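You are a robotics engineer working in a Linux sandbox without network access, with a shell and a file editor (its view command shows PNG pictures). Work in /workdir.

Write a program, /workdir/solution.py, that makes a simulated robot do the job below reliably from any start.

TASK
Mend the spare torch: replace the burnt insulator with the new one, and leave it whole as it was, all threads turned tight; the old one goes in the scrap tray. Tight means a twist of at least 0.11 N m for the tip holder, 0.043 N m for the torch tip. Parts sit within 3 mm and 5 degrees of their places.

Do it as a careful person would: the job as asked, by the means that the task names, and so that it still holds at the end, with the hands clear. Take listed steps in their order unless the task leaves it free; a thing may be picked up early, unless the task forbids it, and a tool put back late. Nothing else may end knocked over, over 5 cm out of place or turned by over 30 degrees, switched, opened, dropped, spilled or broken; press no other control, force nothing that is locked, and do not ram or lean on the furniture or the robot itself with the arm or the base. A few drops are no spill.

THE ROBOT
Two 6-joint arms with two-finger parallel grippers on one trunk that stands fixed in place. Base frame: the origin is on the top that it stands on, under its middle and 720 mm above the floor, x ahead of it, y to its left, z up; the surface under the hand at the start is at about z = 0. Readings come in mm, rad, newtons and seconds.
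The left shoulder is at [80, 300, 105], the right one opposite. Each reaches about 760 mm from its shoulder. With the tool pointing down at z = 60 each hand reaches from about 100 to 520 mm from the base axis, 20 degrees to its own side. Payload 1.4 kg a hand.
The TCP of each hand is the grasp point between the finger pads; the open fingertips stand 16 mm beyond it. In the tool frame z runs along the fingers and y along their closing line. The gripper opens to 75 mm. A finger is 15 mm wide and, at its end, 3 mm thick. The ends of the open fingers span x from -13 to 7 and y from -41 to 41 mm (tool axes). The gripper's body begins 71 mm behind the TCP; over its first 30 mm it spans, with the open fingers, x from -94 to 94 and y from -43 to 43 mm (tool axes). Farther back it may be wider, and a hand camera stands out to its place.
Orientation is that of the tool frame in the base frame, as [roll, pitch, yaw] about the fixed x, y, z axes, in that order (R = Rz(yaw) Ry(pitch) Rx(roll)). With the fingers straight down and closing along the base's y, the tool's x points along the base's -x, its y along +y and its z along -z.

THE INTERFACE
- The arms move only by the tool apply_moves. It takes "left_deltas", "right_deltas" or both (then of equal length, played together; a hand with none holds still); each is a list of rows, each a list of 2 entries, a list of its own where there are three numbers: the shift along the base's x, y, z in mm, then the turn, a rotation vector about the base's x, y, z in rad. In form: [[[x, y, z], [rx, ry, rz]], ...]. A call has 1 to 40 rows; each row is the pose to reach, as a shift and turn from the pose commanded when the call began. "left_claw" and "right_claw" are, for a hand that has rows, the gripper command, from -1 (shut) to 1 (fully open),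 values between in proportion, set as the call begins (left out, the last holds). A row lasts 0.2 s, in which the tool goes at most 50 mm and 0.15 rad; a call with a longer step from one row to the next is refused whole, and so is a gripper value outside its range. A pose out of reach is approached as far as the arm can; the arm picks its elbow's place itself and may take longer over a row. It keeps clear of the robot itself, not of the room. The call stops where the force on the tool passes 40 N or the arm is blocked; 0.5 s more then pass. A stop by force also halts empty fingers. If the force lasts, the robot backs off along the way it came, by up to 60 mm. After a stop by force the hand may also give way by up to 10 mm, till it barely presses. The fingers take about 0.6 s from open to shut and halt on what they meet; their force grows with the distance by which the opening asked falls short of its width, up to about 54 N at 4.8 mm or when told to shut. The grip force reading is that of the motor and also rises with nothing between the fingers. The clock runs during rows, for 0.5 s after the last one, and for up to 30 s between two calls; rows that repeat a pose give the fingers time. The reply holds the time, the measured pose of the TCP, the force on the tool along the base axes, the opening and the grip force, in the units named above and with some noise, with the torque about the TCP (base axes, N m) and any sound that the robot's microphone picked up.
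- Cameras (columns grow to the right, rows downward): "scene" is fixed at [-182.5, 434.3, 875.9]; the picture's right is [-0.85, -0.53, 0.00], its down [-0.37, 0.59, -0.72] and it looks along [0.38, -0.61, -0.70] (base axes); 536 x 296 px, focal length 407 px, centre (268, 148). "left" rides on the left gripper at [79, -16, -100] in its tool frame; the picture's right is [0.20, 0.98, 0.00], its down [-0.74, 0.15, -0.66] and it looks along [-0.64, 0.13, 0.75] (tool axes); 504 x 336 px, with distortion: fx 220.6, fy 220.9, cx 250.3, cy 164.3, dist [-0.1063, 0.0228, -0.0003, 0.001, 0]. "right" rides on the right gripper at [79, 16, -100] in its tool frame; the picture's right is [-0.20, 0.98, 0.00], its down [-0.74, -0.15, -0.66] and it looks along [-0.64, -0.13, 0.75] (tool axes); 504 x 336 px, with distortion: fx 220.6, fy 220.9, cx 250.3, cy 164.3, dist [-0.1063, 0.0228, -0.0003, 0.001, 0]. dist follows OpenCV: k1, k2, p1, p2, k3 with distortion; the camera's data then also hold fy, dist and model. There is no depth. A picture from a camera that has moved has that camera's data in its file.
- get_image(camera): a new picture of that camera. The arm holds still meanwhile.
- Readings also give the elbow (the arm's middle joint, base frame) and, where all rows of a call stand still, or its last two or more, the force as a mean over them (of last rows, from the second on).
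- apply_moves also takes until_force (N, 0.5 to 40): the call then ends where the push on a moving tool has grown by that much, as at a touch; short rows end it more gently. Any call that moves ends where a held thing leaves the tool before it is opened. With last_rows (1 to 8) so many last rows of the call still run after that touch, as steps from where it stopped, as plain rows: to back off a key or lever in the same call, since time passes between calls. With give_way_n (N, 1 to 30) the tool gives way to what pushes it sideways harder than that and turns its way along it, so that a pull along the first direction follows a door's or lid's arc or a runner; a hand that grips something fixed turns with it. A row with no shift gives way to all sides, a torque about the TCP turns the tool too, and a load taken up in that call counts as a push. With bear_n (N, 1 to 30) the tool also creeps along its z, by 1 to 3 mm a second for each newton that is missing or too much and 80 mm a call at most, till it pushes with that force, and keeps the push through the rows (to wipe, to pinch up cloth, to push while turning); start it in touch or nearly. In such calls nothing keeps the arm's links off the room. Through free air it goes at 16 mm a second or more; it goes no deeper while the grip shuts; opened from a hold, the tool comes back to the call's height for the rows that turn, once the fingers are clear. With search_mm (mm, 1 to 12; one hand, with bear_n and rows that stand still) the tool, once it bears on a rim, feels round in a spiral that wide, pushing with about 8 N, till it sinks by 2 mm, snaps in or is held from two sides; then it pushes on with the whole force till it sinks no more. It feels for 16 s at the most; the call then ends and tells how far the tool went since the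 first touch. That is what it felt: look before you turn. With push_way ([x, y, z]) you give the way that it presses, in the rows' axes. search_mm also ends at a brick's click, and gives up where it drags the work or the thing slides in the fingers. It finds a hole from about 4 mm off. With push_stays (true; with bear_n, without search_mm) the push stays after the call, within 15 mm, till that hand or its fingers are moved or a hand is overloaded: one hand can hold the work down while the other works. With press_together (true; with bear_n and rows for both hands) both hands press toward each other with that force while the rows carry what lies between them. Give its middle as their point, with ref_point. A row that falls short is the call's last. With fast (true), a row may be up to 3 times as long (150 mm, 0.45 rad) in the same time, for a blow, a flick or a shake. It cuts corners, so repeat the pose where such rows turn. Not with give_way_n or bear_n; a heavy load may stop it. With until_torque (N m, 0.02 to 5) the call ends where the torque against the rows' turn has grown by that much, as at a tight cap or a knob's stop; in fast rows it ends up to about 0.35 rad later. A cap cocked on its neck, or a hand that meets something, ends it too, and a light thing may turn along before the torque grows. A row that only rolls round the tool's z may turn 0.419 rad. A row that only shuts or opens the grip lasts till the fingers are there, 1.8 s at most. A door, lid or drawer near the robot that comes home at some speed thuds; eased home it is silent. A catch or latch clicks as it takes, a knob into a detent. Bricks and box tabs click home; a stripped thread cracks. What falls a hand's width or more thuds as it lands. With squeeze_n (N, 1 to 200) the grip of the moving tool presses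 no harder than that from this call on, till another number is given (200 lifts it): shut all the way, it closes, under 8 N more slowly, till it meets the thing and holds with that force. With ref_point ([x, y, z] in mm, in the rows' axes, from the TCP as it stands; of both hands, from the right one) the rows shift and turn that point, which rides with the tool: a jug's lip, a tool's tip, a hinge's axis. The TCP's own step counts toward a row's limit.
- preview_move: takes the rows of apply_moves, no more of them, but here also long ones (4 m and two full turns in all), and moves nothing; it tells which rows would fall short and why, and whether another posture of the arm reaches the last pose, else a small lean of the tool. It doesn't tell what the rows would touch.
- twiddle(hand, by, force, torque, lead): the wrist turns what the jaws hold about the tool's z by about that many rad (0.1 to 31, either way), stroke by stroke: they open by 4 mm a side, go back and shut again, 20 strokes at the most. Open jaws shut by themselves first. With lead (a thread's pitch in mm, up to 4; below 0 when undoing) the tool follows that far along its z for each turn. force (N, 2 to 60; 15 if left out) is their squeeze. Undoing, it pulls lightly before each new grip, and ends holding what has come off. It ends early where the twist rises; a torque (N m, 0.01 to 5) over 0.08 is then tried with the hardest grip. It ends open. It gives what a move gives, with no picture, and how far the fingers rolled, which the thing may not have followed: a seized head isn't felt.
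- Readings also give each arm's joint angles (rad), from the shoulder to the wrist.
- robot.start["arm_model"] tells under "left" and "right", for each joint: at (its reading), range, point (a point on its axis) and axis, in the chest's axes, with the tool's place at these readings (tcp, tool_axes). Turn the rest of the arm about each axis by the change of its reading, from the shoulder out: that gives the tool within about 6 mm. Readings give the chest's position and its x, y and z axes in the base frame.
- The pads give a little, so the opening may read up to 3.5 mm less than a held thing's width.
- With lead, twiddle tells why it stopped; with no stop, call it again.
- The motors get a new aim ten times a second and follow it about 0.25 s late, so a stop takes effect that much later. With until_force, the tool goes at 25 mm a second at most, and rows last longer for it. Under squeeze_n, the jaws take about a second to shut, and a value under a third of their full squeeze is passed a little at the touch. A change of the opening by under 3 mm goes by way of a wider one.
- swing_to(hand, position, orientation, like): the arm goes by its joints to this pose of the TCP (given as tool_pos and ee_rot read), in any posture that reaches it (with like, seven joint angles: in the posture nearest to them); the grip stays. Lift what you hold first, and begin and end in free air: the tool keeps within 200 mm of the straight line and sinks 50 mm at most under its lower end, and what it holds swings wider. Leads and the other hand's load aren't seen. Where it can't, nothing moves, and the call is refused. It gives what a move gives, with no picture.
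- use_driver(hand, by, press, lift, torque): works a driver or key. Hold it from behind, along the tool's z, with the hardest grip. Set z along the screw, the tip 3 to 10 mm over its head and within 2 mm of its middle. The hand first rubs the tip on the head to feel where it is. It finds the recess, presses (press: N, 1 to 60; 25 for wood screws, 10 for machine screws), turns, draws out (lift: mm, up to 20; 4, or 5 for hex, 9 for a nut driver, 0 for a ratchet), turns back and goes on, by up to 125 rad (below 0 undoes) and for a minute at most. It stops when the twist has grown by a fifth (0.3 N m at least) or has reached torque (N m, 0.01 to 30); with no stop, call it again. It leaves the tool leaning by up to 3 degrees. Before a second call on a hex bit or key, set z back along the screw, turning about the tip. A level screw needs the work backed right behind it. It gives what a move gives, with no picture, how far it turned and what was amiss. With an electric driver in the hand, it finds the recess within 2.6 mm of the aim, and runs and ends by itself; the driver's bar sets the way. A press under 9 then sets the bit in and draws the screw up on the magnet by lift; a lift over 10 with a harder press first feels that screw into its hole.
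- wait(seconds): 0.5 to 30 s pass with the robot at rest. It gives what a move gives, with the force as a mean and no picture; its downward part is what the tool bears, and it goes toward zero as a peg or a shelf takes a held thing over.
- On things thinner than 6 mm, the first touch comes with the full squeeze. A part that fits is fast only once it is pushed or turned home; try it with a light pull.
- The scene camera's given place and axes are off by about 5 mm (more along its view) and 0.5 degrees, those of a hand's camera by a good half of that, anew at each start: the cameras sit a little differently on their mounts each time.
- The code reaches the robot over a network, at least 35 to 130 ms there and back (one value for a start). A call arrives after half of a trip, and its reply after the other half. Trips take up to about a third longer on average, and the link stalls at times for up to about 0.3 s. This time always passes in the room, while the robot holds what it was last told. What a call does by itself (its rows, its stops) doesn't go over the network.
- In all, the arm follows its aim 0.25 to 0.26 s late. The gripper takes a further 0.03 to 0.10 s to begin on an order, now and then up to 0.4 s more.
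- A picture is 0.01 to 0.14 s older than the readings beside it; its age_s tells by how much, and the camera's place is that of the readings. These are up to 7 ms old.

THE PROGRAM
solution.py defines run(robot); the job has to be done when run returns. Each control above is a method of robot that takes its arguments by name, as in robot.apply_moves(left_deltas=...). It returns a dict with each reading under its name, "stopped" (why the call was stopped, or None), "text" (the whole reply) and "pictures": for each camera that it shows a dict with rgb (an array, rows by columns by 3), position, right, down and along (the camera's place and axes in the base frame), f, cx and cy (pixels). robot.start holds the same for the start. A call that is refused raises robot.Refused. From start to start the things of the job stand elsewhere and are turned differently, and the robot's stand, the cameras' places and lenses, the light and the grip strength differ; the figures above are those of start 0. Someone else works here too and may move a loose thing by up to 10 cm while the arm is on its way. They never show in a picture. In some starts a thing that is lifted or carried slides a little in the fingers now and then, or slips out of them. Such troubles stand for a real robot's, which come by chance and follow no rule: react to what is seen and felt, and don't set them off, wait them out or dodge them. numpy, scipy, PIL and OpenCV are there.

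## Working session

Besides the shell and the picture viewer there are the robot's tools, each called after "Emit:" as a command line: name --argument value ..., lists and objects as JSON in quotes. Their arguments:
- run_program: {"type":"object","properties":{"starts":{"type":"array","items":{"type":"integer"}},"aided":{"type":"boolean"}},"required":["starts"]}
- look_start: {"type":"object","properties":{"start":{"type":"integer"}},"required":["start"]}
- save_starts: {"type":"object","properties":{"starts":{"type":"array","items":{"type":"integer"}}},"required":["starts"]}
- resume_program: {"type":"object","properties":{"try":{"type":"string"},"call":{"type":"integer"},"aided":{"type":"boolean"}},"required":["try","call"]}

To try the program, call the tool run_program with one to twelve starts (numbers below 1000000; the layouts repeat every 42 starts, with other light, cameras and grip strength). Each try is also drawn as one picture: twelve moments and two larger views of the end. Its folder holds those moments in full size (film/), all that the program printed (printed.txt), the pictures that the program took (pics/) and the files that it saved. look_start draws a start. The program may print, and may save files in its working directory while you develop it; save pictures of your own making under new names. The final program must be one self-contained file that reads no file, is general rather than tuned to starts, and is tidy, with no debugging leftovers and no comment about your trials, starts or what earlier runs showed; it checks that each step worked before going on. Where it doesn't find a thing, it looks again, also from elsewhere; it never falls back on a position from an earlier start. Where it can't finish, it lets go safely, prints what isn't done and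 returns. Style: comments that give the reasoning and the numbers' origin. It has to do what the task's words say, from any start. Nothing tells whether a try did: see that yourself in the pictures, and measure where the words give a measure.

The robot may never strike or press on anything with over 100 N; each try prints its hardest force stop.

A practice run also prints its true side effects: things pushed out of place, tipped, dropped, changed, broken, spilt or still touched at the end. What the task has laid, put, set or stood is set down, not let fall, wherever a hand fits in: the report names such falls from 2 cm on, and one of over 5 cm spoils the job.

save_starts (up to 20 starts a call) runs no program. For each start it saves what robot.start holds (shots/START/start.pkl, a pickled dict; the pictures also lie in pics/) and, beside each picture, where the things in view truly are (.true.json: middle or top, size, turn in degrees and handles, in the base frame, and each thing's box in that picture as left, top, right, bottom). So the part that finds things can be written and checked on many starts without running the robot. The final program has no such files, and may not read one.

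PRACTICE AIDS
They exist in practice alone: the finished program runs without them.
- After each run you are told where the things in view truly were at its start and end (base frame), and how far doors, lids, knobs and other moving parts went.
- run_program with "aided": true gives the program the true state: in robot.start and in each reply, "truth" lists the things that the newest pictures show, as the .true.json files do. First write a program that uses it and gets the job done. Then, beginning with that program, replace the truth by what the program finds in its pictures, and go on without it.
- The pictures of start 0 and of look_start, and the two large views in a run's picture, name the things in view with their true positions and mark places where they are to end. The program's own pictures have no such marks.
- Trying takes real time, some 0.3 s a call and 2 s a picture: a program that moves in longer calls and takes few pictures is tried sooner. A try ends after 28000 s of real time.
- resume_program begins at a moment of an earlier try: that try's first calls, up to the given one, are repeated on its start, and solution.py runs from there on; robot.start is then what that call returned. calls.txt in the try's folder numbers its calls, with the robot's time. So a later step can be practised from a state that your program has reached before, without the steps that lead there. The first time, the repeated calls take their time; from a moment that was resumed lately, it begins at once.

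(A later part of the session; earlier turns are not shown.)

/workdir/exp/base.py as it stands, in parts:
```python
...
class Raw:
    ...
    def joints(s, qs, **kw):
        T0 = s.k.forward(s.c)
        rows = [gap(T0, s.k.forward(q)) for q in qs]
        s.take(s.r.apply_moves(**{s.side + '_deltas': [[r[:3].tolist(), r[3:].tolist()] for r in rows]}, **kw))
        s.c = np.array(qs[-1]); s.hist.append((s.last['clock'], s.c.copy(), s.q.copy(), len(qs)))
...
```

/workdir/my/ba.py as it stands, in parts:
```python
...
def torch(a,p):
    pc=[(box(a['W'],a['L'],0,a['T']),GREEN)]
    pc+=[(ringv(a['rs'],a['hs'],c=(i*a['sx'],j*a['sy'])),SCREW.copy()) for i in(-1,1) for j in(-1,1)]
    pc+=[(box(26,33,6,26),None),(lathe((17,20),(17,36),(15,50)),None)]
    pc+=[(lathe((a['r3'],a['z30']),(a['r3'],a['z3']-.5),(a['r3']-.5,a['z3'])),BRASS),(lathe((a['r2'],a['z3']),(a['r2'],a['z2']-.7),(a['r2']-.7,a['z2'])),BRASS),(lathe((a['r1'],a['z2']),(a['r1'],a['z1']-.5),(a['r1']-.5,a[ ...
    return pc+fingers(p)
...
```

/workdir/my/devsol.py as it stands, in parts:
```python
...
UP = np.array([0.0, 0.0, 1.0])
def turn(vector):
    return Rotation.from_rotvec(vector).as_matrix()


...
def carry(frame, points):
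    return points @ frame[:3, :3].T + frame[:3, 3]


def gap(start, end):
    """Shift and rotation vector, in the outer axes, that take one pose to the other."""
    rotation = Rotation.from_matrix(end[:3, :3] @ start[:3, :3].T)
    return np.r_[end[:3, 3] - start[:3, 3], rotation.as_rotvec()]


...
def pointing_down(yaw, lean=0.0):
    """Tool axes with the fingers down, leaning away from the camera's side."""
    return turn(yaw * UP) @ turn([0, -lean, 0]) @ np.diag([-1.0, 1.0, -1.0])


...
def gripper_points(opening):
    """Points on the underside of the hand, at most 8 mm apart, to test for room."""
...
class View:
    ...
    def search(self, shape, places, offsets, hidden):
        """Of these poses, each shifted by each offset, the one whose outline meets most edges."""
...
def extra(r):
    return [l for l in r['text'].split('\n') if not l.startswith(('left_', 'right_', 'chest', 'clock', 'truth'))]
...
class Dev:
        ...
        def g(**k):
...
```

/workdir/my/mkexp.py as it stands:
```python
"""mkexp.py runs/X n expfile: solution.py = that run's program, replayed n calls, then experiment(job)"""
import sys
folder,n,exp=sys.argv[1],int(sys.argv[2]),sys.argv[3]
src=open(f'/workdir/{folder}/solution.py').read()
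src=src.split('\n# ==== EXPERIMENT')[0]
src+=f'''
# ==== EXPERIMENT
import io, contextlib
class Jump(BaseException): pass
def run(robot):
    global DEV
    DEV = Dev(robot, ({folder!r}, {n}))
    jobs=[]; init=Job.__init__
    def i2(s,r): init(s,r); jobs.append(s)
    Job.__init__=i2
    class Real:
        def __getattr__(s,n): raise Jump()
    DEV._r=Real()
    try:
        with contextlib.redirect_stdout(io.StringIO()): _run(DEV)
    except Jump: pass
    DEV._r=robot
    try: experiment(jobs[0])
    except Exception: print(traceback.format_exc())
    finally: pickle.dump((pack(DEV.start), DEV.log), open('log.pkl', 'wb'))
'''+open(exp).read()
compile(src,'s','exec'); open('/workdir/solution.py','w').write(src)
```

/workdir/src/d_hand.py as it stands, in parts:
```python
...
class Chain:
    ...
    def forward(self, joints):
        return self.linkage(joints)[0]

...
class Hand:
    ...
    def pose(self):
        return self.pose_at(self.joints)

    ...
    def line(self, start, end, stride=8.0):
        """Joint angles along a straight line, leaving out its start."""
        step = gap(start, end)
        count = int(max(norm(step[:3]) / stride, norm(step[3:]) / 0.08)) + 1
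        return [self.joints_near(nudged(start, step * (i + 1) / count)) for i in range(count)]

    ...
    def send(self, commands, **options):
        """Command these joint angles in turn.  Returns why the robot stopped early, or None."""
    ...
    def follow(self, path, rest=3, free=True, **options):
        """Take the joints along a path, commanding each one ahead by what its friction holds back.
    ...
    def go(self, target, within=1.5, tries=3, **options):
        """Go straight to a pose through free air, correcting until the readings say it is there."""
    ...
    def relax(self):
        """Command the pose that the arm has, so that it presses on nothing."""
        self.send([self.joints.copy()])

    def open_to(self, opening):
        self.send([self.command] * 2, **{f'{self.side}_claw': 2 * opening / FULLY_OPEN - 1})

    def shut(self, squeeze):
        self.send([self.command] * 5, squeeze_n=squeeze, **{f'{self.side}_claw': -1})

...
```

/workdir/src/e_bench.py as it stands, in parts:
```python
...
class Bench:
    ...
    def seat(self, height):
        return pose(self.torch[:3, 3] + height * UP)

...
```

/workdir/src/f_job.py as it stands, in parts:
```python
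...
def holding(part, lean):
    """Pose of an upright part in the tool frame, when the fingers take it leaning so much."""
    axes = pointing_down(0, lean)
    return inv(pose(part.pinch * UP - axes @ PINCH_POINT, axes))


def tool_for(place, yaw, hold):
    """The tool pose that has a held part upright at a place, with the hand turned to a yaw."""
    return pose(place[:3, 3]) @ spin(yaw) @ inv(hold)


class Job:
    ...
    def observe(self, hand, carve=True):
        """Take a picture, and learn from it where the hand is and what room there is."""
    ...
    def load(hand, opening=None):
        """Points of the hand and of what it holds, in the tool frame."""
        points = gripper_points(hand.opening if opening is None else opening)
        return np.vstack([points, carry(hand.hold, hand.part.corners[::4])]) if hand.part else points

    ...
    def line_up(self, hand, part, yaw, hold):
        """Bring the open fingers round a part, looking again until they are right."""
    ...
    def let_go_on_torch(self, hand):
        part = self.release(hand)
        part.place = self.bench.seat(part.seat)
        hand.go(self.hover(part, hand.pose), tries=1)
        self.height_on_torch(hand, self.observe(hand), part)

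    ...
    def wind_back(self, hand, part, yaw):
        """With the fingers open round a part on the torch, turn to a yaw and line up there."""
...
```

```bash
cd /workdir; python - <<'E'
import pickle
start,log=pickle.load(open('runs/016_start5/log.pkl','rb'))
for i,(n,k,r) in enumerate(log):
    if i>=60 and r.get('truth'):
        print(i+1,n,[(t['name'],t['yaw'],t['centre'][2]) for t in r['truth'] if t['name'] in('tip holder','torch tip')], r.get('right_moment'), r.get('right_contact_force'), r.get('right_opening'))
E
python - <<'E'
import pickle
start,log=pickle.load(open('/workdir/runs/015_start5/log.pkl','rb'))
last=None
for i,(n,k,r) in enumerate(log[:200]):
    if r.get('truth'):
        s=[(t['name'],t['yaw'],t['centre'],t['tilt']) for t in r['truth'] if t['name'] in('tip holder','torch tip')]
        if s!=last: print(i+1,n,s)
        last=s
E
```

```text
61 apply_moves [('tip holder', -90.0, 103.0), ('torch tip', -90.0, 123.0)] [0.01, -0.02, -0.02] [1.9, 1.9, -0.3] 34.5
62 get_image [('tip holder', -90.0, 103.0), ('torch tip', -90.0, 123.0)] None None None
63 preview_move [('tip holder', -90.0, 103.0), ('torch tip', -90.0, 123.0)] None None None
64 preview_move [('tip holder', -90.0, 103.0), ('torch tip', -90.0, 123.0)] None None None
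65 preview_move [('tip holder', -90.0, 103.0), ('torch tip', -90.0, 123.0)] None None None
66 preview_move [('tip holder', -90.0, 103.0), ('torch tip', -90.0, 123.0)] None None None
67 preview_move [('tip holder', -90.0, 103.0), ('torch tip', -90.0, 123.0)] None None None
68 preview_move [('tip holder', -90.0, 103.0), ('torch tip', -90.0, 123.0)] None None None
69 preview_move [('tip holder', -90.0, 103.0), ('torch tip', -90.0, 123.0)] None None None
70 preview_move [('tip holder', -90.0, 103.0), ('torch tip', -90.0, 123.0)] None None None
71 preview_move [('tip holder', -90.0, 103.0), ('torch tip', -90.0, 123.0)] None None None
72 preview_move [('tip holder', -90.0, 103.0), ('torch tip', -90.0, 123.0)] None None None
73 preview_move [('tip holder', -90.0, 103.0), ('torch tip', -90.0, 123.0)] None None None
74 preview_move [('tip holder', -90.0, 103.0), ('torch tip', -90.0, 123.0)] None None None
75 apply_moves [('tip holder', -90.0, 103.0), ('torch tip', -90.0, 123.0)] [0.02, 0.01, -0.01] [1.2, 0.3, 0.2] 34.5
76 apply_moves [('tip holder', -90.0, 103.0), ('torch tip', -90.0, 123.0)] [0.02, 0.0, 0.0] [0.4, 0.5, -0.8] 34.5
77 apply_moves [('tip holder', -90.0, 103.0), ('torch tip', -90.0, 123.0)] [-0.01, -0.01, 0.0] [1.2, 0.1, 0.3] 34.5
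78 apply_moves [('tip holder', -90.0, 103.0), ('torch tip', -90.0, 123.0)] [0.04, -0.01, -0.01] [0.1, -0.1, -0.6] 34.5
79 apply_moves [('tip holder', -90.0, 103.0), ('torch tip', -90.0, 123.0)] [0.01, -0.01, -0.01] [0.2, -0.6, 0.4] 34.5
80 apply_moves [('tip holder', -90.0, 103.0), ('torch tip', -90.0, 123.0)] [0.02, -0.02, 0.01] [0.5, 1.1, 0.4] 34.5
81 apply_moves [('tip holder', -90.0, 103.0), ('torch tip', -90.0, 123.0)] [-0.02, -0.07, -0.01] [-2.1, -0.3, -1.7] 34.5
82 apply_moves [('tip holder', -90.0, 103.0), ('torch tip', -90.0, 123.0)] [-0.04, -0.03, 0.04] [0.8, -0.1, 0.7] 34.5
83 apply_moves [('tip holder', -90.0, 103.0), ('torch tip', -90.0, 123.0)] [0.0, -0.02, 0.0] [1.5, 2.7, 1.2] 34.5
84 apply_moves [('tip holder', -90.0, 103.0), ('torch tip', -90.0, 123.0)] [-0.02, 0.01, 0.01] [0.3, 1.3, -0.5] 34.5
85 apply_moves [('tip holder', -90.0, 103.0), ('torch tip', -90.0, 123.0)] [0.05, 0.02, 0.04] [0.9, 0.5, -0.4] 34.5
86 apply_moves [('tip holder', -90.0, 103.0), ('torch tip', -90.0, 123.0)] [-0.02, 0.02, 0.0] [0.1, 0.9, -0.1] 34.5
87 get_image [('tip holder', -90.0, 103.0), ('torch tip', -90.0, 123.0)] None None None
88 apply_moves [('tip holder', -90.0, 103.0), ('torch tip', -90.0, 123.0)] [0.03, 0.02, 0.02] [0.6, 1.2, -0.3] 34.5
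89 apply_moves [('tip holder', -90.0, 103.0), ('torch tip', -90.0, 123.0)] [-0.04, -0.01, -0.01] [0.4, 1.3, -0.4] 34.5
90 apply_moves [('tip holder', -90.0, 103.0), ('torch tip', -90.0, 123.0)] [0.05, 0.0, 0.02] [0.7, 0.4, -1.1] 34.5
91 get_image [('tip holder', -90.0, 103.0), ('torch tip', -90.0, 123.0)] None None None
92 apply_moves [('tip holder', -90.0, 103.0), ('torch tip', -90.0, 123.0)] [0.02, -0.02, 0.01] [0.8, -1.2, 0.2] 8.8
93 apply_moves [('tip holder', -90.0, 103.0), ('torch tip', -90.0, 123.0)] [-0.01, 0.03, 0.04] [-0.8, -0.8, -0.1] 8.8
94 apply_moves [('tip holder', -90.0, 103.0), ('torch tip', -90.0, 123.0)] [0.01, -0.03, 0.03] [0.6, -0.6, 0.3] 8.8
95 apply_moves [('tip holder', -90.0, 103.0), ('torch tip', -90.0, 123.0)] [-0.01, 0.04, 0.04] [1.0, -0.1, 0.1] 8.8
96 apply_moves [('tip holder', -91.0, 103.0), ('torch tip', -91.0, 123.0)] [0.0, 0.14, 0.09] [2.8, -1.0, -0.9] 8.8
97 apply_moves [('tip holder', -91.0, 103.0), ('torch tip', -91.0, 123.0)] [-0.05, 0.14, 0.03] [1.8, 0.5, 0.3] 8.8
98 apply_moves [('tip holder', -91.0, 103.0), ('torch tip', -91.0, 123.0)] [0.01, 0.19, 0.07] [2.0, -0.5, -0.9] 8.8
99 apply_moves [('tip holder', -91.0, 103.0), ('torch tip', -91.0, 123.0)] [-0.06, 0.19, 0.07] [1.7, -1.0, -0.7] 9.0
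100 apply_moves [('tip holder', -91.0, 103.0), ('torch tip', -91.0, 123.0)] [-0.09, 0.21, 0.1] [1.3, 0.3, -0.2] 9.0
101 apply_moves [('tip holder', -92.0, 103.0), ('torch tip', -92.0, 123.0)] [-0.13, 0.2, 0.06] [2.0, 0.6, 1.1] 9.0
102 apply_moves [('tip holder', -92.0, 103.0), ('torch tip', -92.0, 123.0)] [-0.19, 0.21, 0.06] [2.8, -0.8, 1.3] 9.0
103 apply_moves [('tip holder', -92.0, 103.0), ('torch tip', -92.0, 123.0)] [-0.21, 0.29, 0.1] [2.6, 0.6, -0.2] 9.0
104 apply_moves [('tip holder', -92.0, 103.0), ('torch tip', -92.0, 123.0)] [-0.13, 0.29, 0.08] [3.2, 0.6, 0.5] 9.0
105 apply_moves [('tip holder', -93.0, 103.0), ('torch tip', -93.0, 123.0)] [-0.18, 0.29, 0.07] [3.5, -0.1, 0.9] 9.0
106 apply_moves [('tip holder', -93.0, 103.0), ('torch tip', -93.0, 123.0)] [-0.16, 0.29, 0.1] [3.0, -0.5, -0.9] 9.0
107 apply_moves [('tip holder', -93.0, 103.0), ('torch tip', -93.0, 123.0)] [-0.17, 0.27, 0.11] [2.7, -0.2, -0.5] 9.0
108 apply_moves [('tip holder', -94.0, 103.0), ('torch tip', -94.0, 123.0)] [-0.12, 0.37, 0.11] [3.2, -0.7, -0.1] 9.0
109 apply_moves [('tip holder', -94.0, 103.0), ('torch tip', -94.0, 123.0)] [-0.1, 0.37, 0.07] [3.9, -0.1, 0.7] 9.0
110 apply_moves [('tip holder', -94.0, 103.0), ('torch tip', -94.0, 123.0)] [-0.09, 0.38, 0.1] [4.2, 0.1, 0.7] 9.0
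111 apply_moves [('tip holder', -95.0, 103.0), ('torch tip', -95.0, 123.0)] [-0.11, 0.42, 0.14] [4.5, -0.1, 0.4] 9.0
112 apply_moves [('tip holder', -95.0, 103.0), ('torch tip', -95.0, 123.0)] [-0.15, 0.4, 0.08] [4.6, -1.1, -0.6] 9.0
113 apply_moves [('tip holder', -95.0, 103.0), ('torch tip', -95.0, 123.0)] [-0.08, 0.44, 0.13] [5.6, -1.7, -0.7] 9.0
114 apply_moves [('tip holder', -95.0, 103.0), ('torch tip', -95.0, 123.0)] [-0.07, 0.4, -0.01] [1.0, 1.2, 0.2] 9.0
115 apply_moves [('tip holder', -95.0, 103.0), ('torch tip', -95.0, 123.0)] [0.01, 0.01, 0.02] [-0.2, 0.6, 0.0] 35.0
116 apply_moves [('tip holder', -95.0, 103.0), ('torch tip', -95.0, 123.0)] [-0.04, 0.03, 0.0] [0.1, 0.3, 0.8] 35.0
117 apply_moves [('tip holder', -95.0, 103.0), ('torch tip', -95.0, 123.0)] [0.04, -0.03, 0.0] [-0.1, -1.3, -0.2] 35.0
118 apply_moves [('tip holder', -95.0, 103.0), ('torch tip', -95.0, 123.0)] [0.0, 0.04, 0.02] [-1.5, -1.2, 0.4] 35.0
119 get_image [('tip holder', -95.0, 103.0), ('torch tip', -95.0, 123.0)] None None None
120 apply_moves [('tip holder', -95.0, 103.0), ('torch tip', -95.0, 123.0)] [0.02, 0.01, 0.09] [-1.5, -0.5, 2.2] 18.5
121 apply_moves [('tip holder', -95.0, 103.0), ('torch tip', -95.0, 123.0)] [-0.01, -0.04, 0.02] [0.5, 0.2, 0.1] 18.5
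122 apply_moves [('tip holder', -95.0, 103.0), ('torch tip', -95.0, 123.0)] [0.01, -0.04, 0.12] [-1.3, 0.2, -0.6] 18.5
123 apply_moves [('tip holder', -95.0, 103.0), ('torch tip', -95.0, 123.0)] [0.04, 0.19, 0.15] [1.0, -0.3, 0.8] 18.5
124 apply_moves [('tip holder', -96.0, 103.0), ('torch tip', -96.0, 123.0)] [0.07, 0.24, 0.28] [1.4, -1.6, -1.1] 18.5
125 apply_moves [('tip holder', -97.0, 103.0), ('torch tip', -97.0, 123.0)] [0.11, 0.29, 0.27] [2.3, 0.0, 0.0] 18.5
126 apply_moves [('tip holder', -97.0, 103.0), ('torch tip', -97.0, 123.0)] [0.06, 0.4, 0.29] [3.0, -0.4, -0.4] 18.5
127 apply_moves [('tip holder', -98.0, 103.0), ('torch tip', -98.0, 123.0)] [-0.06, 0.32, 0.33] [3.3, -1.6, -0.2] 18.5
128 apply_moves [('tip holder', -99.0, 103.0), ('torch tip', -99.0, 123.0)] [0.0, 0.46, 0.27] [1.6, -1.8, -1.6] 18.5
129 apply_moves [('tip holder', -99.0, 103.0), ('torch tip', -99.0, 123.0)] [-0.05, 0.45, 0.34] [3.1, -0.8, 0.5] 18.5
130 apply_moves [('tip holder', -99.0, 103.0), ('torch tip', -99.0, 123.0)] [-0.05, 0.53, 0.3] [3.4, -0.7, -0.6] 18.5
131 apply_moves [('tip holder', -100.0, 103.0), ('torch tip', -100.0, 123.0)] [-0.06, 0.49, 0.3] [3.2, -1.0, 0.1] 18.5
132 apply_moves [('tip holder', -100.0, 103.0), ('torch tip', -100.0, 123.0)] [-0.09, 0.52, 0.25] [4.1, -1.4, 0.0] 18.5
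133 apply_moves [('tip holder', -100.0, 103.0), ('torch tip', -100.0, 123.0)] [-0.01, 0.64, 0.25] [4.5, -1.7, 1.7] 18.5
134 apply_moves [('tip holder', -101.0, 103.0), ('torch tip', -101.0, 123.0)] [-0.06, 0.57, 0.24] [5.2, -1.6, 0.6] 18.5
135 apply_moves [('tip holder', -101.0, 103.0), ('torch tip', -101.0, 123.0)] [-0.13, 0.23, 0.28] [3.9, 0.2, 2.1] 18.5
136 apply_moves [('tip holder', -101.0, 103.0), ('torch tip', -101.0, 123.0)] [-0.07, 0.49, 0.28] [5.0, -0.5, 0.4] 18.5
137 apply_moves [('tip holder', -102.0, 103.0), ('torch tip', -102.0, 123.0)] [-0.09, 0.61, 0.31] [6.1, -1.5, 1.5] 18.5
138 apply_moves [('tip holder', -102.0, 103.0), ('torch tip', -102.0, 123.0)] [-0.08, 0.59, 0.33] [5.1, -1.3, 1.4] 18.5
139 apply_moves [('tip holder', -103.0, 103.0), ('torch tip', -103.0, 123.0)] [-0.12, 0.64, 0.38] [5.7, -0.6, 1.6] 18.5
140 apply_moves [('tip holder', -103.0, 103.0), ('torch tip', -103.0, 123.0)] [-0.08, 0.67, 0.35] [5.6, -2.1, 0.6] 18.5
141 apply_moves [('tip holder', -103.0, 103.0), ('torch tip', -103.0, 123.0)] [0.07, 0.65, 0.26] [5.3, -3.2, 0.1] 18.5
142 apply_moves [('tip holder', -104.0, 103.0), ('torch tip', -104.0, 123.0)] [0.02, 0.65, 0.21] [6.3, -3.0, 2.4] 18.5
143 apply_moves [('tip holder', -104.0, 103.0), ('torch tip', -104.0, 123.0)] [0.06, 0.69, 0.16] [5.3, -4.3, 0.2] 18.5
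144 apply_moves [('tip holder', -104.0, 103.0), ('torch tip', -104.0, 123.0)] [0.06, 0.62, 0.12] [5.2, -3.2, 0.1] 18.2
145 apply_moves [('tip holder', -104.0, 103.0), ('torch tip', -104.0, 123.0)] [0.13, 0.59, 0.09] [6.0, -4.0, 0.7] 18.0
146 apply_moves [('tip holder', -104.0, 103.0), ('torch tip', -104.0, 123.0)] [0.18, 0.77, 0.07] [7.7, -3.5, 1.6] 18.0
147 apply_moves [('tip holder', -104.0, 103.0), ('torch tip', -104.0, 123.0)] [0.19, 0.73, 0.04] [6.9, -4.4, 1.1] 18.0
148 apply_moves [('tip holder', -104.0, 103.0), ('torch tip', -104.0, 123.0)] [0.25, 0.74, -0.01] [7.4, -4.2, -0.8] 17.8
149 apply_moves [('tip holder', -104.0, 103.0), ('torch tip', -104.0, 123.0)] [0.25, 0.76, 0.0] [6.8, -3.8, 1.8] 17.5
150 apply_moves [('tip holder', -104.0, 103.0), ('torch tip', -104.0, 123.0)] [0.3, 0.78, -0.14] [7.1, -4.4, 1.4] 17.5
151 apply_moves [('tip holder', -103.0, 103.0), ('torch tip', -103.0, 123.0)] [0.26, 0.7, -0.09] [8.2, -4.3, 2.2] 17.2
152 apply_moves [('tip holder', -103.0, 103.0), ('torch tip', -103.0, 123.0)] [0.32, 0.46, -0.2] [2.1, -2.4, 0.3] 17.0
153 apply_moves [('tip holder', -103.0, 103.0), ('torch tip', -103.0, 123.0)] [-0.03, -0.02, -0.02] [0.0, 0.7, -0.2] 35.0
154 get_image [('tip holder', -103.0, 103.0), ('torch tip', -103.0, 123.0)] None None None
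1 apply_moves []
17 get_image [('torch tip', -90.0, [215.0, -55.0, 123.0], 0)]
19 get_image []
24 get_image [('torch tip', -90.0, [215.0, -55.0, 123.0], 0)]
29 get_image []
34 get_image [('tip holder', -90.0, [215.0, -55.0, 103.0], 0), ('torch tip', -90.0, [215.0, -55.0, 123.0], 0)]
36 get_image []
45 get_image [('tip holder', -90.0, [215.0, -55.0, 103.0], 0), ('torch tip', -90.0, [215.0, -55.0, 123.0], 0)]
66 apply_moves [('tip holder', 90.0, [215.0, -55.0, 104.0], 0), ('torch tip', 90.0, [215.0, -55.0, 123.0], 0)]
77 apply_moves [('tip holder', -89.0, [215.0, -55.0, 104.0], 0), ('torch tip', -90.0, [215.0, -55.0, 124.0], 0)]
78 apply_moves [('tip holder', -89.0, [215.0, -55.0, 104.0], 0), ('torch tip', -89.0, [215.0, -55.0, 124.0], 0)]
87 apply_moves [('tip holder', 91.0, [215.0, -55.0, 105.0], 0), ('torch tip', 91.0, [215.0, -55.0, 124.0], 0)]
98 apply_moves [('tip holder', -88.0, [215.0, -55.0, 105.0], 0), ('torch tip', -88.0, [215.0, -55.0, 125.0], 0)]
109 apply_moves [('tip holder', 91.0, [215.0, -55.0, 106.0], 0), ('torch tip', 91.0, [215.0, -55.0, 126.0], 0)]
120 apply_moves [('tip holder', -89.0, [215.0, -55.0, 107.0], 0), ('torch tip', -89.0, [215.0, -55.0, 126.0], 0)]
131 apply_moves [('tip holder', 90.0, [215.0, -55.0, 107.0], 1), ('torch tip', 90.0, [215.0, -54.0, 126.0], 1)]
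132 apply_moves [('tip holder', 90.0, [215.0, -55.0, 107.0], 1), ('torch tip', 90.0, [215.0, -55.0, 126.0], 1)]
133 apply_moves [('tip holder', 89.0, [215.0, -55.0, 107.0], 0), ('torch tip', 89.0, [215.0, -55.0, 126.0], 0)]
146 apply_moves [('tip holder', -91.0, [215.0, -55.0, 107.0], 1), ('torch tip', -91.0, [215.0, -55.0, 126.0], 1)]
148 apply_moves [('tip holder', -91.0, [215.0, -55.0, 107.0], 0), ('torch tip', -91.0, [215.0, -55.0, 126.0], 0)]
155 apply_moves [('tip holder', -93.0, [215.0, -55.0, 107.0], 0), ('torch tip', -93.0, [215.0, -55.0, 127.0], 0)]
157 apply_moves [('tip holder', 30.0, [215.0, -55.0, 107.0], 0), ('torch tip', 30.0, [215.0, -55.0, 126.0], 0)]
176 apply_moves [('tip holder', 22.0, [215.0, -55.0, 107.0], 0), ('torch tip', 22.0, [215.0, -55.0, 126.0], 0)]
187 apply_moves [('tip holder', 26.0, [215.0, -55.0, 107.0], 0), ('torch tip', 26.0, [215.0, -55.0, 126.0], 0)]
190 apply_moves [('tip holder', 26.0, [215.0, -56.0, 116.0], 0), ('torch tip', 26.0, [215.0, -56.0, 136.0], 0)]
192 apply_moves [('tip holder', -34.0, [195.0, -317.0, 65.0], 1), ('torch tip', -34.0, [195.0, -317.0, 84.0], 1)]
193 get_image [('tip holder', -34.0, [196.0, -317.0, 65.0], 1), ('torch tip', -34.0, [195.0, -317.0, 84.0], 1)]
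194 apply_moves [('tip holder', -34.0, [196.0, -317.0, 64.0], 1), ('torch tip', -34.0, [196.0, -317.0, 83.0], 1)]
196 apply_moves [('tip holder', -34.0, [195.0, -317.0, 64.0], 1), ('torch tip', -34.0, [195.0, -317.0, 83.0], 1)]
197 apply_moves [('tip holder', -34.0, [192.0, -315.0, 66.0], 1), ('torch tip', -34.0, [192.0, -315.0, 86.0], 1)]
198 apply_moves [('tip holder', -34.0, [201.0, -310.0, 122.0], 2), ('torch tip', -34.0, [201.0, -311.0, 142.0], 2)]
199 apply_moves [('tip holder', -15.0, [189.0, -308.0, 11.0], 0), ('torch tip', -15.0, [189.0, -308.0, 31.0], 0)]
```

```bash
cd /workdir; cat > exp/e2.py <<'E'
def yaws(hand):
    return [t['yaw'] for t in hand.reply.get('truth',[]) if t['name'] in('tip holder','torch tip')]
def wrench(hand, torque, label, step=0.02, n=30, sign=1):
    base=hand.command.copy(); j0=hand.joints.copy()
    st=hand.send([base+[0,0,0,0,0,sign*step*i] for i in range(1,n+1)], until_torque=torque)
    print(label, f'T {torque} moved {hand.joints[5]-j0[5]:.4f} M {hand.moment} F {hand.reply["right_contact_force"]} open {hand.opening}', yaws(hand), [l for l in extra(hand.reply) if 'allow' not in l])
    return 'crack' in hand.reply['text']
def experiment(job):
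    hand,bench=job.right,job.bench
    part=job.holder
    bearing=hand.bearing(bench.torch[:3,3])
    job.wind_back(hand,part,np.pi/2)
    job.wind_back(hand,part,np.pi/2-np.pi/6)
    hand.shut(54); hand.relax()
    print('shut',hand.opening,hand.moment,yaws(hand))
    for T in (0.05,0.08,0.11,0.15,0.2,0.25,0.3,0.35,0.4,0.5,0.6,0.8,1.0):
        if wrench(hand,T,'holder'): break
        hand.relax(); print('    relaxed',hand.moment,yaws(hand))
    hand.relax(); hand.open_to(35)
    job.observe(hand)
E
python my/mkexp.py runs/015_start5 62 exp/e2.py
```

```text
(no output)
```

Emit:
resume_program --try "runs/015_start5" --call 62 --aided true

```text
start 5: the program ran to its end; ended at 194 s after 53 calls; force stops 0; side effects: none; picture: runs/017_start5/film.png
truly, at the start (base frame, mm): new insulator middle [125.0, -48.0, 6.0], turned 66.0 degrees; torch nozzle middle [215.0, -55.0, 94.0], turned -90.0 degrees; scrap tray top [195.0, 105.0, 4.0], turned -56.0 degrees; scrap tray middle [195.0, 105.0, 14.0], turned -56.0 degrees; leaflet middle [483.0, 3.0, 133.0], turned -75.0 degrees
truly, at the end (base frame, mm): new insulator middle [125.0, -48.0, 6.0], turned 66.0 degrees; gas diffuser middle [215.0, -55.0, 83.0], turned -91.0 degrees; tip holder middle [215.0, -55.0, 103.0], turned -120.0 degrees; torch tip middle [215.0, -55.0, 122.0], turned -120.0 degrees; torch nozzle middle [327.0, -280.0, 44.0], turned -144.0 degrees; burnt insulator middle [215.0, -55.0, 68.0], turned -90.0 degrees; scrap tray top [195.0, 105.0, 4.0], turned -56.0 degrees; scrap tray middle [195.0, 105.0, 14.0], turned -56.0 degrees; leaflet middle [483.0, 3.0, 133.0], turned -75.0 degrees
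-93.0]
holder T 0.2 moved 0.0163 M [ 0.18  0.05 -0.04] F [1.0, 0.0, 0.3] open 16.5 [-94.0, -94.0] ['stopped in row 5 (right hand): the torque grew by the amount asked; the commanded pose is now the measured one']
    relaxed [ 0.21  0.   -0.06] [-94.0, -94.0]
holder T 0.25 moved 0.0265 M [0.25 0.13 0.03] F [1.4, -0.8, -0.1] open 16.5 [-96.0, -96.0] ['stopped in row 5 (right hand): the torque grew by the amount asked; the commanded pose is now the measured one']
    relaxed [0.27 0.09 0.01] [-96.0, -96.0]
holder T 0.3 moved 0.0599 M [0.33 0.11 0.01] F [-0.4, -0.6, 0.4] open 16.5 [-100.0, -100.0] ['stopped in row 7 (right hand): the torque grew by the amount asked; the commanded pose is now the measured one']
    relaxed [ 0.38  0.16 -0.01] [-100.0, -100.0]
holder T 0.35 moved 0.0276 M [ 0.34  0.15 -0.01] F [0.5, -0.7, 0.5] open 16.5 [-101.0, -101.0] ['stopped in row 6 (right hand): the torque grew by the amount asked; the commanded pose is now the measured one']
    relaxed [ 0.4   0.12 -0.07] [-101.0, -101.0]
holder T 0.4 moved 0.0230 M [0.45 0.16 0.  ] F [0.3, -1.3, 0.1] open 16.5 [-103.0, -103.0] ['stopped in row 6 (right hand): the torque grew by the amount asked; the commanded pose is now the measured one']
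    relaxed [0.44 0.14 0.  ] [-103.0, -103.0]
holder T 0.5 moved 0.0607 M [ 0.47  0.14 -0.03] F [0.2, -1.9, -0.1] open 16.5 [-106.0, -106.0] ['stopped in row 8 (right hand): the torque grew by the amount asked; the commanded pose is now the measured one']
    relaxed [0.46 0.06 0.05] [-106.0, -106.0]
holder T 0.6 moved 0.0640 M [ 0.49  0.09 -0.01] F [0.3, -1.6, -0.2] open 16.5 [-110.0, -110.0] ['stopped in row 9 (right hand): the torque grew by the amount asked; the commanded pose is now the measured one']
    relaxed [ 0.47  0.1  -0.06] [-110.0, -110.0]
holder T 0.8 moved 0.1137 M [0.47 0.18 0.12] F [0.7, -2.4, 0.0] open 17.0 [-116.0, -116.0] ['stopped in row 15 (right hand): the torque grew by the amount asked; the commanded pose is now the measured one']
    relaxed [0.57 0.14 0.11] [-116.0, -116.0]
holder T 1.0 moved 0.4783 M [0.97 0.63 0.74] F [7.7, -8.8, 2.5] open 19.8 [-120.0, -120.0] []
    relaxed [ 0.88 -0.08 -0.02] [-120.0, -120.0]
         truth new insulator [125.0, -48.0, 6.0]; gas diffuser [215.0, -55.0, 83.0]; tip holder [215.0, -55.0, 103.0]; torch tip [215.0, -55.0, 122.0]; torch nozzle [327.0, -280.0, 44.0]; burnt insulator [215.0, -55.0, 68.0]
[ 115]   seen [ 0.94 -1.66  0.51 -0.03 -0.1  -0.18] 0.99 399 at [  0.05   1.3  114.01]
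```

```bash
cd /workdir; grep -vE "truth|  seen|  go " runs/017_start5/printed.txt | cut -c1-300 | head -62
```

```text
[  67]   off by [ 0.06 -1.43  0.1  -0.61 -0.27 -0.02]
[  72]   off by [-1.08 -2.17  2.3  -0.23 -0.17  0.15]
[  76]   off by [ 2.48  0.66  0.06  0.59 -0.16 -0.41]
[  80]   off by [ 0.58 -1.9   0.28 -0.41  0.21 -0.23]
[  84]   off by [-0.56  1.44 -1.08  0.13 -0.07  0.3 ]
shut 16.5 [-0.2  -0.09  0.03] [-90.0, -90.0]
holder T 0.05 moved 0.0069 M [0.03 0.05 0.03] F [-0.9, 0.1, -0.4] open 16.5 [-91.0, -91.0] ['stopped in row 4 (right hand): the torque grew by the amount asked; the commanded pose is now the measured one']
    relaxed [-0.11 -0.01  0.04] [-91.0, -91.0]
holder T 0.08 moved 0.0045 M [0.05 0.07 0.06] F [-0.5, -0.4, -0.5] open 16.5 [-91.0, -91.0] ['stopped in row 4 (right hand): the torque grew by the amount asked; the commanded pose is now the measured one']
    relaxed [0.04 0.   0.07] [-91.0, -91.0]
holder T 0.11 moved 0.0056 M [0.19 0.   0.06] F [-0.4, -0.7, -0.2] open 16.5 [-92.0, -92.0] ['stopped in row 4 (right hand): the torque grew by the amount asked; the commanded pose is now the measured one']
    relaxed [ 0.16 -0.04  0.05] [-92.0, -92.0]
holder T 0.15 moved 0.0221 M [ 0.16  0.03 -0.05] F [-0.4, -0.8, 0.6] open 16.5 [-93.0, -93.0] ['stopped in row 5 (right hand): the torque grew by the amount asked; the commanded pose is now the measured one']
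    relaxed [0.2  0.02 0.  ] [-93.0, -93.0]
holder T 0.2 moved 0.0163 M [ 0.18  0.05 -0.04] F [1.0, 0.0, 0.3] open 16.5 [-94.0, -94.0] ['stopped in row 5 (right hand): the torque grew by the amount asked; the commanded pose is now the measured one']
    relaxed [ 0.21  0.   -0.06] [-94.0, -94.0]
holder T 0.25 moved 0.0265 M [0.25 0.13 0.03] F [1.4, -0.8, -0.1] open 16.5 [-96.0, -96.0] ['stopped in row 5 (right hand): the torque grew by the amount asked; the commanded pose is now the measured one']
    relaxed [0.27 0.09 0.01] [-96.0, -96.0]
holder T 0.3 moved 0.0599 M [0.33 0.11 0.01] F [-0.4, -0.6, 0.4] open 16.5 [-100.0, -100.0] ['stopped in row 7 (right hand): the torque grew by the amount asked; the commanded pose is now the measured one']
    relaxed [ 0.38  0.16 -0.01] [-100.0, -100.0]
holder T 0.35 moved 0.0276 M [ 0.34  0.15 -0.01] F [0.5, -0.7, 0.5] open 16.5 [-101.0, -101.0] ['stopped in row 6 (right hand): the torque grew by the amount asked; the commanded pose is now the measured one']
    relaxed [ 0.4   0.12 -0.07] [-101.0, -101.0]
holder T 0.4 moved 0.0230 M [0.45 0.16 0.  ] F [0.3, -1.3, 0.1] open 16.5 [-103.0, -103.0] ['stopped in row 6 (right hand): the torque grew by the amount asked; the commanded pose is now the measured one']
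    relaxed [0.44 0.14 0.  ] [-103.0, -103.0]
holder T 0.5 moved 0.0607 M [ 0.47  0.14 -0.03] F [0.2, -1.9, -0.1] open 16.5 [-106.0, -106.0] ['stopped in row 8 (right hand): the torque grew by the amount asked; the commanded pose is now the measured one']
    relaxed [0.46 0.06 0.05] [-106.0, -106.0]
holder T 0.6 moved 0.0640 M [ 0.49  0.09 -0.01] F [0.3, -1.6, -0.2] open 16.5 [-110.0, -110.0] ['stopped in row 9 (right hand): the torque grew by the amount asked; the commanded pose is now the measured one']
    relaxed [ 0.47  0.1  -0.06] [-110.0, -110.0]
holder T 0.8 moved 0.1137 M [0.47 0.18 0.12] F [0.7, -2.4, 0.0] open 17.0 [-116.0, -116.0] ['stopped in row 15 (right hand): the torque grew by the amount asked; the commanded pose is now the measured one']
    relaxed [0.57 0.14 0.11] [-116.0, -116.0]
holder T 1.0 moved 0.4783 M [0.97 0.63 0.74] F [7.7, -8.8, 2.5] open 19.8 [-120.0, -120.0] []
    relaxed [ 0.88 -0.08 -0.02] [-120.0, -120.0]
```

```bash
cd /workdir; cat > exp/e3.py <<'E'
def yaws(hand):
    return [t['yaw'] for t in hand.reply.get('truth',[]) if t['name'] in('tip holder','torch tip')]
def wrench(hand, torque, label, step=0.02, n=20, sign=1):
    base=hand.command.copy(); j0=hand.joints.copy()
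    st=hand.send([base+[0,0,0,0,0,sign*step*i] for i in range(1,n+1)], until_torque=torque)
    print(label, f'T {torque} moved {hand.joints[5]-j0[5]:.4f} M {hand.moment} F {hand.reply["right_contact_force"]} open {hand.opening}', yaws(hand), [l[:60] for l in extra(hand.reply) if 'allow' not in l])
    return 'crack' in hand.reply['text']
def experiment(job):
    hand,bench=job.right,job.bench
    part=job.holder
    job.wind_back(hand,part,np.pi/2-np.pi/6)
    hand.shut(54); hand.relax()
    wrench(hand,0.5,'holder'); hand.relax(); hand.open_to(35)
    part.pinch=32
    job.line_up(hand,part,np.pi/2,holding(part,0))
    hand.shut(54); hand.relax()
    print('shut',hand.opening,hand.moment,yaws(hand))
    for T in (0.03,0.05,0.08,0.11,0.15,0.2,0.25,0.3,0.4):
        if wrench(hand,T,'tip'): break
        hand.relax()
    hand.relax(); hand.open_to(35)
    job.line_up(hand,part,np.pi/3,holding(part,0))
    hand.shut(54); hand.relax()
    for T in (0.03,0.05,0.08,0.11,0.15,0.2,0.25,0.3,0.4):
        if wrench(hand,T,'undo tip',sign=-1,n=10): break
        hand.relax()
    hand.relax(); hand.open_to(35)
    job.observe(hand)
E
python my/mkexp.py runs/015_start5 62 exp/e3.py
```

```text
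(no output)
```

Emit:
resume_program --try "runs/015_start5" --call 62 --aided true

```text
start 5: the program ran to its end; ended at 217 s after 67 calls; force stops 0; side effects: none; picture: runs/018_start5/film.png
truly, at the start (base frame, mm): new insulator middle [125.0, -48.0, 6.0], turned 66.0 degrees; torch nozzle middle [215.0, -55.0, 94.0], turned -90.0 degrees; scrap tray top [195.0, 105.0, 4.0], turned -56.0 degrees; scrap tray middle [195.0, 105.0, 14.0], turned -56.0 degrees; leaflet middle [483.0, 3.0, 133.0], turned -75.0 degrees
truly, at the end (base frame, mm): new insulator middle [125.0, -48.0, 6.0], turned 66.0 degrees; gas diffuser middle [215.0, -55.0, 83.0], turned -90.0 degrees; tip holder middle [215.0, -55.0, 103.0], turned -109.0 degrees; torch tip middle [215.0, -55.0, 123.0], turned -48.0 degrees; torch nozzle middle [327.0, -280.0, 44.0], turned -144.0 degrees; burnt insulator middle [215.0, -55.0, 68.0], turned -90.0 degrees; scrap tray middle [195.0, 105.0, 14.0], turned -56.0 degrees; leaflet middle [483.0, 3.0, 133.0], turned -75.0 degrees
0.09  0.21 -0.02] F [-0.1, 0.2, -0.1] open 8.5 [-107.0, -107.0] ['stopped in row 5 (right hand): the torque grew by the amount']
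tip T 0.2 moved 0.0177 M [-0.1   0.3  -0.03] F [1.3, 0.1, 1.2] open 8.5 [-107.0, -107.0] ['stopped in row 5 (right hand): the torque grew by the amount']
tip T 0.25 moved 0.0495 M [-0.13  0.43 -0.05] F [1.7, 0.8, 1.0] open 8.8 [-108.0, -108.0] ['stopped in row 7 (right hand): the torque grew by the amount']
tip T 0.3 moved 0.3223 M [0.1  0.88 0.28] F [7.7, -1.6, 3.7] open 9.0 [-109.0, -109.0] []
tip T 0.4 moved 0.3236 M [0.38 0.77 0.27] F [7.1, -4.3, 4.1] open 9.5 [-110.0, -110.0] []
      go [2.2 1.3 0. ] -> [ 1.1  2.1 -1.  -0.  -0.1 -0. ]
      go [ 1.1  2.1 -1. ] -> [-0.4 -2.1 -0.6 -0.5  0.4 -0.3]
      go [-0.4 -2.1 -0.6] -> [-0.2  1.3 -0.2  0.1 -0.2  0.4]
         truth new insulator [125.0, -48.0, 6.0]; gas diffuser [215.0, -55.0, 83.0]; tip holder [215.0, -55.0, 103.0]; torch tip [215.0, -55.0, 122.0]; torch nozzle [327.0, -280.0, 44.0]; burnt insulator [215.0, -55.0, 68.0]
[ 106]   seen [-0.15  1.95  0.35  0.26 -0.3   0.34] 1.00 322 at [  0.08   0.6  134.59]
[ 106]   off by [-0.08 -0.6  -0.59 -0.14  0.07  0.04]
undo tip T 0.03 moved -0.0062 M [-0.03 -0.17 -0.01] F [-0.4, -1.2, -0.1] open 8.5 [-110.0, -109.0] ['stopped in row 3 (right hand): the torque grew by the amount']
undo tip T 0.05 moved -0.0134 M [-0.08 -0.18  0.04] F [-1.6, 1.0, 0.4] open 8.5 [-110.0, -109.0] ['stopped in row 4 (right hand): the torque grew by the amount']
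undo tip T 0.08 moved -0.1438 M [-0.36 -0.5  -0.12] F [-4.2, 1.7, 1.3] open 8.8 [-110.0, -101.0] []
undo tip T 0.11 moved -0.1401 M [-0.23 -0.74 -0.04] F [-5.3, 2.1, -0.6] open 8.8 [-109.0, -92.0] []
undo tip T 0.15 moved -0.1462 M [-0.03 -0.84 -0.02] F [-5.4, 0.6, -2.0] open 8.8 [-109.0, -83.0] []
undo tip T 0.2 moved -0.1470 M [ 0.03 -0.95 -0.07] F [-6.5, 0.6, -1.0] open 9.0 [-109.0, -75.0] []
undo tip T 0.25 moved -0.1489 M [ 0.2  -1.07 -0.01] F [-6.5, 0.0, -0.5] open 9.0 [-109.0, -66.0] []
undo tip T 0.3 moved -0.1473 M [ 0.3  -0.95 -0.06] F [-7.4, -1.0, -1.9] open 9.2 [-109.0, -57.0] []
undo tip T 0.4 moved -0.1537 M [ 0.42 -0.95 -0.03] F [-6.1, -1.4, 2.0] open 9.5 [-109.0, -47.0] []
         truth new insulator [125.0, -48.0, 6.0]; gas diffuser [215.0, -55.0, 83.0]; tip holder [215.0, -55.0, 103.0]; torch tip [215.0, -55.0, 123.0]; torch nozzle [327.0, -280.0, 44.0]; burnt insulator [215.0, -55.0, 68.0]
[ 129]   seen [-0.5   0.17 -0.63 -0.22  0.19 -0.16] 0.99 327 at [  0.59   0.95 134.36]
```

```bash
cd /workdir; grep -vE "truth|  seen|  go " runs/018_start5/printed.txt | cut -c1-250 | head -62
```

```text
[  67]   off by [-0.24 -1.76 -0.94 -0.46 -0.14  0.18]
holder T 0.5 moved 0.2620 M [0.46 0.06 0.02] F [1.1, -2.2, 0.7] open 16.5 [-107.0, -107.0] ['stopped in row 20 (right hand): the torque grew by the amoun']
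[  76]   off by [ 1.33  1.4   0.37  0.4  -0.36  0.05]
[  80]   off by [ 0.54 -0.21  0.19  0.03 -0.06 -0.05]
shut 8.5 [ 0.    0.09 -0.04] [-107.0, -107.0]
tip T 0.03 moved 0.0059 M [0.06 0.12 0.07] F [0.2, -0.5, 0.9] open 8.5 [-107.0, -107.0] ['stopped in row 4 (right hand): the torque grew by the amount']
tip T 0.05 moved 0.0051 M [0.01 0.09 0.02] F [0.3, -0.2, 0.1] open 8.5 [-107.0, -107.0] ['stopped in row 4 (right hand): the torque grew by the amount']
tip T 0.08 moved 0.0053 M [0.02 0.13 0.03] F [-0.3, 0.5, 0.1] open 8.5 [-107.0, -107.0] ['stopped in row 4 (right hand): the torque grew by the amount']
tip T 0.11 moved 0.0087 M [-0.07  0.17  0.05] F [-0.4, -0.8, 0.8] open 8.5 [-107.0, -107.0] ['stopped in row 4 (right hand): the torque grew by the amount']
tip T 0.15 moved 0.0141 M [-0.09  0.21 -0.02] F [-0.1, 0.2, -0.1] open 8.5 [-107.0, -107.0] ['stopped in row 5 (right hand): the torque grew by the amount']
tip T 0.2 moved 0.0177 M [-0.1   0.3  -0.03] F [1.3, 0.1, 1.2] open 8.5 [-107.0, -107.0] ['stopped in row 5 (right hand): the torque grew by the amount']
tip T 0.25 moved 0.0495 M [-0.13  0.43 -0.05] F [1.7, 0.8, 1.0] open 8.8 [-108.0, -108.0] ['stopped in row 7 (right hand): the torque grew by the amount']
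tip T 0.3 moved 0.3223 M [0.1  0.88 0.28] F [7.7, -1.6, 3.7] open 9.0 [-109.0, -109.0] []
tip T 0.4 moved 0.3236 M [0.38 0.77 0.27] F [7.1, -4.3, 4.1] open 9.5 [-110.0, -110.0] []
[ 106]   off by [-0.08 -0.6  -0.59 -0.14  0.07  0.04]
undo tip T 0.03 moved -0.0062 M [-0.03 -0.17 -0.01] F [-0.4, -1.2, -0.1] open 8.5 [-110.0, -109.0] ['stopped in row 3 (right hand): the torque grew by the amount']
undo tip T 0.05 moved -0.0134 M [-0.08 -0.18  0.04] F [-1.6, 1.0, 0.4] open 8.5 [-110.0, -109.0] ['stopped in row 4 (right hand): the torque grew by the amount']
undo tip T 0.08 moved -0.1438 M [-0.36 -0.5  -0.12] F [-4.2, 1.7, 1.3] open 8.8 [-110.0, -101.0] []
undo tip T 0.11 moved -0.1401 M [-0.23 -0.74 -0.04] F [-5.3, 2.1, -0.6] open 8.8 [-109.0, -92.0] []
undo tip T 0.15 moved -0.1462 M [-0.03 -0.84 -0.02] F [-5.4, 0.6, -2.0] open 8.8 [-109.0, -83.0] []
undo tip T 0.2 moved -0.1470 M [ 0.03 -0.95 -0.07] F [-6.5, 0.6, -1.0] open 9.0 [-109.0, -75.0] []
undo tip T 0.25 moved -0.1489 M [ 0.2  -1.07 -0.01] F [-6.5, 0.0, -0.5] open 9.0 [-109.0, -66.0] []
undo tip T 0.3 moved -0.1473 M [ 0.3  -0.95 -0.06] F [-7.4, -1.0, -1.9] open 9.2 [-109.0, -57.0] []
undo tip T 0.4 moved -0.1537 M [ 0.42 -0.95 -0.03] F [-6.1, -1.4, 2.0] open 9.5 [-109.0, -47.0] []
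```

```bash
cd /workdir; cat > exp/e4.py <<'E'
import re
def experiment(job):
    hand,bench=job.right,job.bench
    here=hand.chain.forward(hand.command)
    def prev(poses):
        rows=[[g[:3].tolist(),g[3:].tolist()] for g in (gap(here,p) for p in poses)]
        return hand.robot.preview_move(right_deltas=rows)
    pts=gripper_points(hand.opening)
    print('opening',hand.opening)
    for ang in (-0.2,-0.9,-1.5):
      for yaw in (0.2,1.0,1.8,2.6):
        for z in (20,70,130):
            rs=np.arange(200,25,-10)
            ps=[pose(turn(ang*UP)@[x,0,z],pointing_down(yaw)) for x in rs]
            r=prev(ps)
            t=' '.join(l for l in extra(r) if 'allow' not in l)
            m=re.search(r'\(row (\d+): ([^;]*); short by ([\d.]+)',t)
            if m:
                i=int(m[1])-1; x=rs[i]+float(m[3])
                P=carry(pose(turn(ang*UP)@[x,0,z],pointing_down(yaw)),pts); d=norm(P[:,:2],axis=1); k=d.argmin()
                print(ang,yaw,z,'limit r',x,m[2][:40],'nearest point',d[k].round(),'at z',P[k,2].round(),'tool',pts[k].round())
            else: print(ang,yaw,z,t[:80])
    # nozzle straight back on
    part=hand.part
    yaw=np.arctan2(-hand.pose[0,1],hand.pose[1,1])
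    def state(l):
        print(l,'foot',(hand.pose@hand.hold)[:3,3]-bench.torch[:3,3],'F',hand.reply['right_contact_force'],'M',hand.moment,[l[:60] for l in extra(hand.reply) if 'allow' not in l],[(t['centre'],t['tilt']) for t in hand.reply['truth'] if t['name']=='torch nozzle'])
    for h in (142,110,95):
        hand.go(tool_for(bench.seat(h),yaw,hand.hold),within=1); job.observe(hand); state(h)
    for h in (85,70,56,50,45,40,35,30,25,20,15):
        hand.follow(hand.line(hand.pose,tool_for(bench.seat(h),yaw,hand.hold),3),free=False); state(h)
        if 'click' in hand.reply['text']: break
    job.let_go_on_torch(hand)
E
python my/mkexp.py runs/015_start5 34 exp/e4.py
```

```text
(no output)
```

Emit:
resume_program --try "runs/015_start5" --call 34 --aided true

```text
start 5: the program ran to its end; ended at 108 s after 59 calls; force stops 0; side effects: none; picture: runs/019_start5/film.png
truly, at the start (base frame, mm): new insulator middle [125.0, -48.0, 6.0], turned 66.0 degrees; torch nozzle middle [215.0, -55.0, 94.0], turned -90.0 degrees; scrap tray top [195.0, 105.0, 4.0], turned -56.0 degrees; scrap tray middle [195.0, 105.0, 14.0], turned -56.0 degrees; leaflet middle [483.0, 3.0, 133.0], turned -75.0 degrees
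truly, at the end (base frame, mm): new insulator middle [125.0, -48.0, 6.0], turned 66.0 degrees; torch tip middle [215.0, -55.0, 123.0], turned -90.0 degrees; torch nozzle middle [214.0, -56.0, 94.0], turned -89.0 degrees; scrap tray top [195.0, 105.0, 4.0], turned -56.0 degrees; scrap tray middle [195.0, 105.0, 14.0], turned -56.0 degrees; leaflet middle [483.0, 3.0, 133.0], turned -75.0 degrees
.5] M [ 0.01  0.03 -0.03] [] [([216.0, -56.0, 186.0], 0)]
      go [ -0.2   0.4 -31.6] -> [-0.6 -1.4  2.7  0.3 -0.3  0.1]
      go [-0.6 -1.4  2.7] -> [-0.5  0.1  1.6  0.4 -0.1  0.2]
      go [-0.5  0.1  1.6] -> [-0.8 -1.   0.1 -0.2  0.1 -0.1]
         truth new insulator [125.0, -48.0, 6.0]; gas diffuser [215.0, -55.0, 83.0]; tip holder [215.0, -55.0, 103.0]; torch nozzle [217.0, -54.0, 154.0]; burnt insulator [215.0, -55.0, 68.0]
[  76]   seen [ 0.33  0.08  0.08 -0.09 -0.1   0.13] 1.00 291 at [  1.36   1.43 135.03]
110 foot [  1.21   1.13 110.  ] F [-0.8, 0.7, -1.3] M [-0.03 -0.05 -0.03] [] [([217.0, -54.0, 154.0], 0)]
      go [ -1.1  -1.1 -15. ] -> [ 0.1 -0.   0.1 -0.1  0.2  0.3]
         truth new insulator [125.0, -48.0, 6.0]; gas diffuser [215.0, -55.0, 83.0]; torch nozzle [216.0, -55.0, 139.0]; burnt insulator [215.0, -55.0, 68.0]
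[  78]   seen [ 0.31  0.03  0.15 -0.01  0.16 -0.07] 0.99 312 at [  0.39   0.42 120.09]
95 foot [ 0.17  0.12 95.05] F [1.0, 2.7, -0.7] M [-0.05  0.    0.02] [] [([216.0, -55.0, 139.0], 0)]
85 foot [-0.8   0.38 86.04] F [1.0, 0.4, -0.4] M [-0.02  0.01  0.  ] [] [([215.0, -55.0, 130.0], 0)]
70 foot [ 0.57 -0.58 72.16] F [0.2, 1.2, 0.4] M [0.02 0.03 0.03] [] [([215.0, -55.0, 116.0], 0)]
56 foot [-1.46 -0.62 61.86] F [1.4, 1.4, 4.4] M [-0.02  0.02  0.03] [] [([215.0, -56.0, 106.0], 1)]
50 foot [ 0.23 -0.67 55.9 ] F [-0.9, 2.2, 4.1] M [-0.05 -0.02  0.02] [] [([215.0, -56.0, 100.0], 1)]
45 foot [-0.52  0.02 54.79] F [0.4, 1.4, 7.0] M [-0.02  0.04 -0.02] [] [([215.0, -56.0, 99.0], 1)]
40 foot [-0.07 -0.05 53.83] F [0.0, 1.5, 9.4] M [-0.02  0.01  0.01] [] [([215.0, -56.0, 98.0], 2)]
35 foot [-0.47 -0.03 53.15] F [0.6, 1.5, 12.9] M [-0.19  0.08  0.02] [] [([214.0, -56.0, 98.0], 2)]
30 foot [-0.24  0.04 51.67] F [-0.4, 2.4, 13.3] M [-0.4   0.12  0.04] [] [([214.0, -56.0, 96.0], 2)]
          ['heard: snap']
25 foot [-0.23  0.05 50.09] F [1.4, 0.9, 15.5] M [-0.54  0.17  0.03] ['heard: snap'] [([214.0, -56.0, 95.0], 2)]
20 foot [-0.32  0.32 49.2 ] F [0.2, 2.9, 19.3] M [-0.69  0.31  0.  ] [] [([214.0, -56.0, 94.0], 2)]
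15 foot [-0.58  0.71 49.02] F [0.9, 0.0, 21.8] M [-0.7   0.41 -0.02] [] [([214.0, -56.0, 94.0], 2)]
      go [ 0.   0.  89.1] -> [-0.2  3.4 -5.2 -0.7  0.4  0.1]
         truth new insulator [125.0, -48.0, 6.0]; torch tip [215.0, -55.0, 123.0]; torch nozzle [214.0, -56.0, 94.0] tilt 2
[  93]   seen [-0.97  0.55  0.27  0.03  0.08  0.08] 1.00 220 at [ -2.17  -2.36 171.5 ]
[  93]   height nozzle [-0.1  -0.91 48.72] 0.90 190
```

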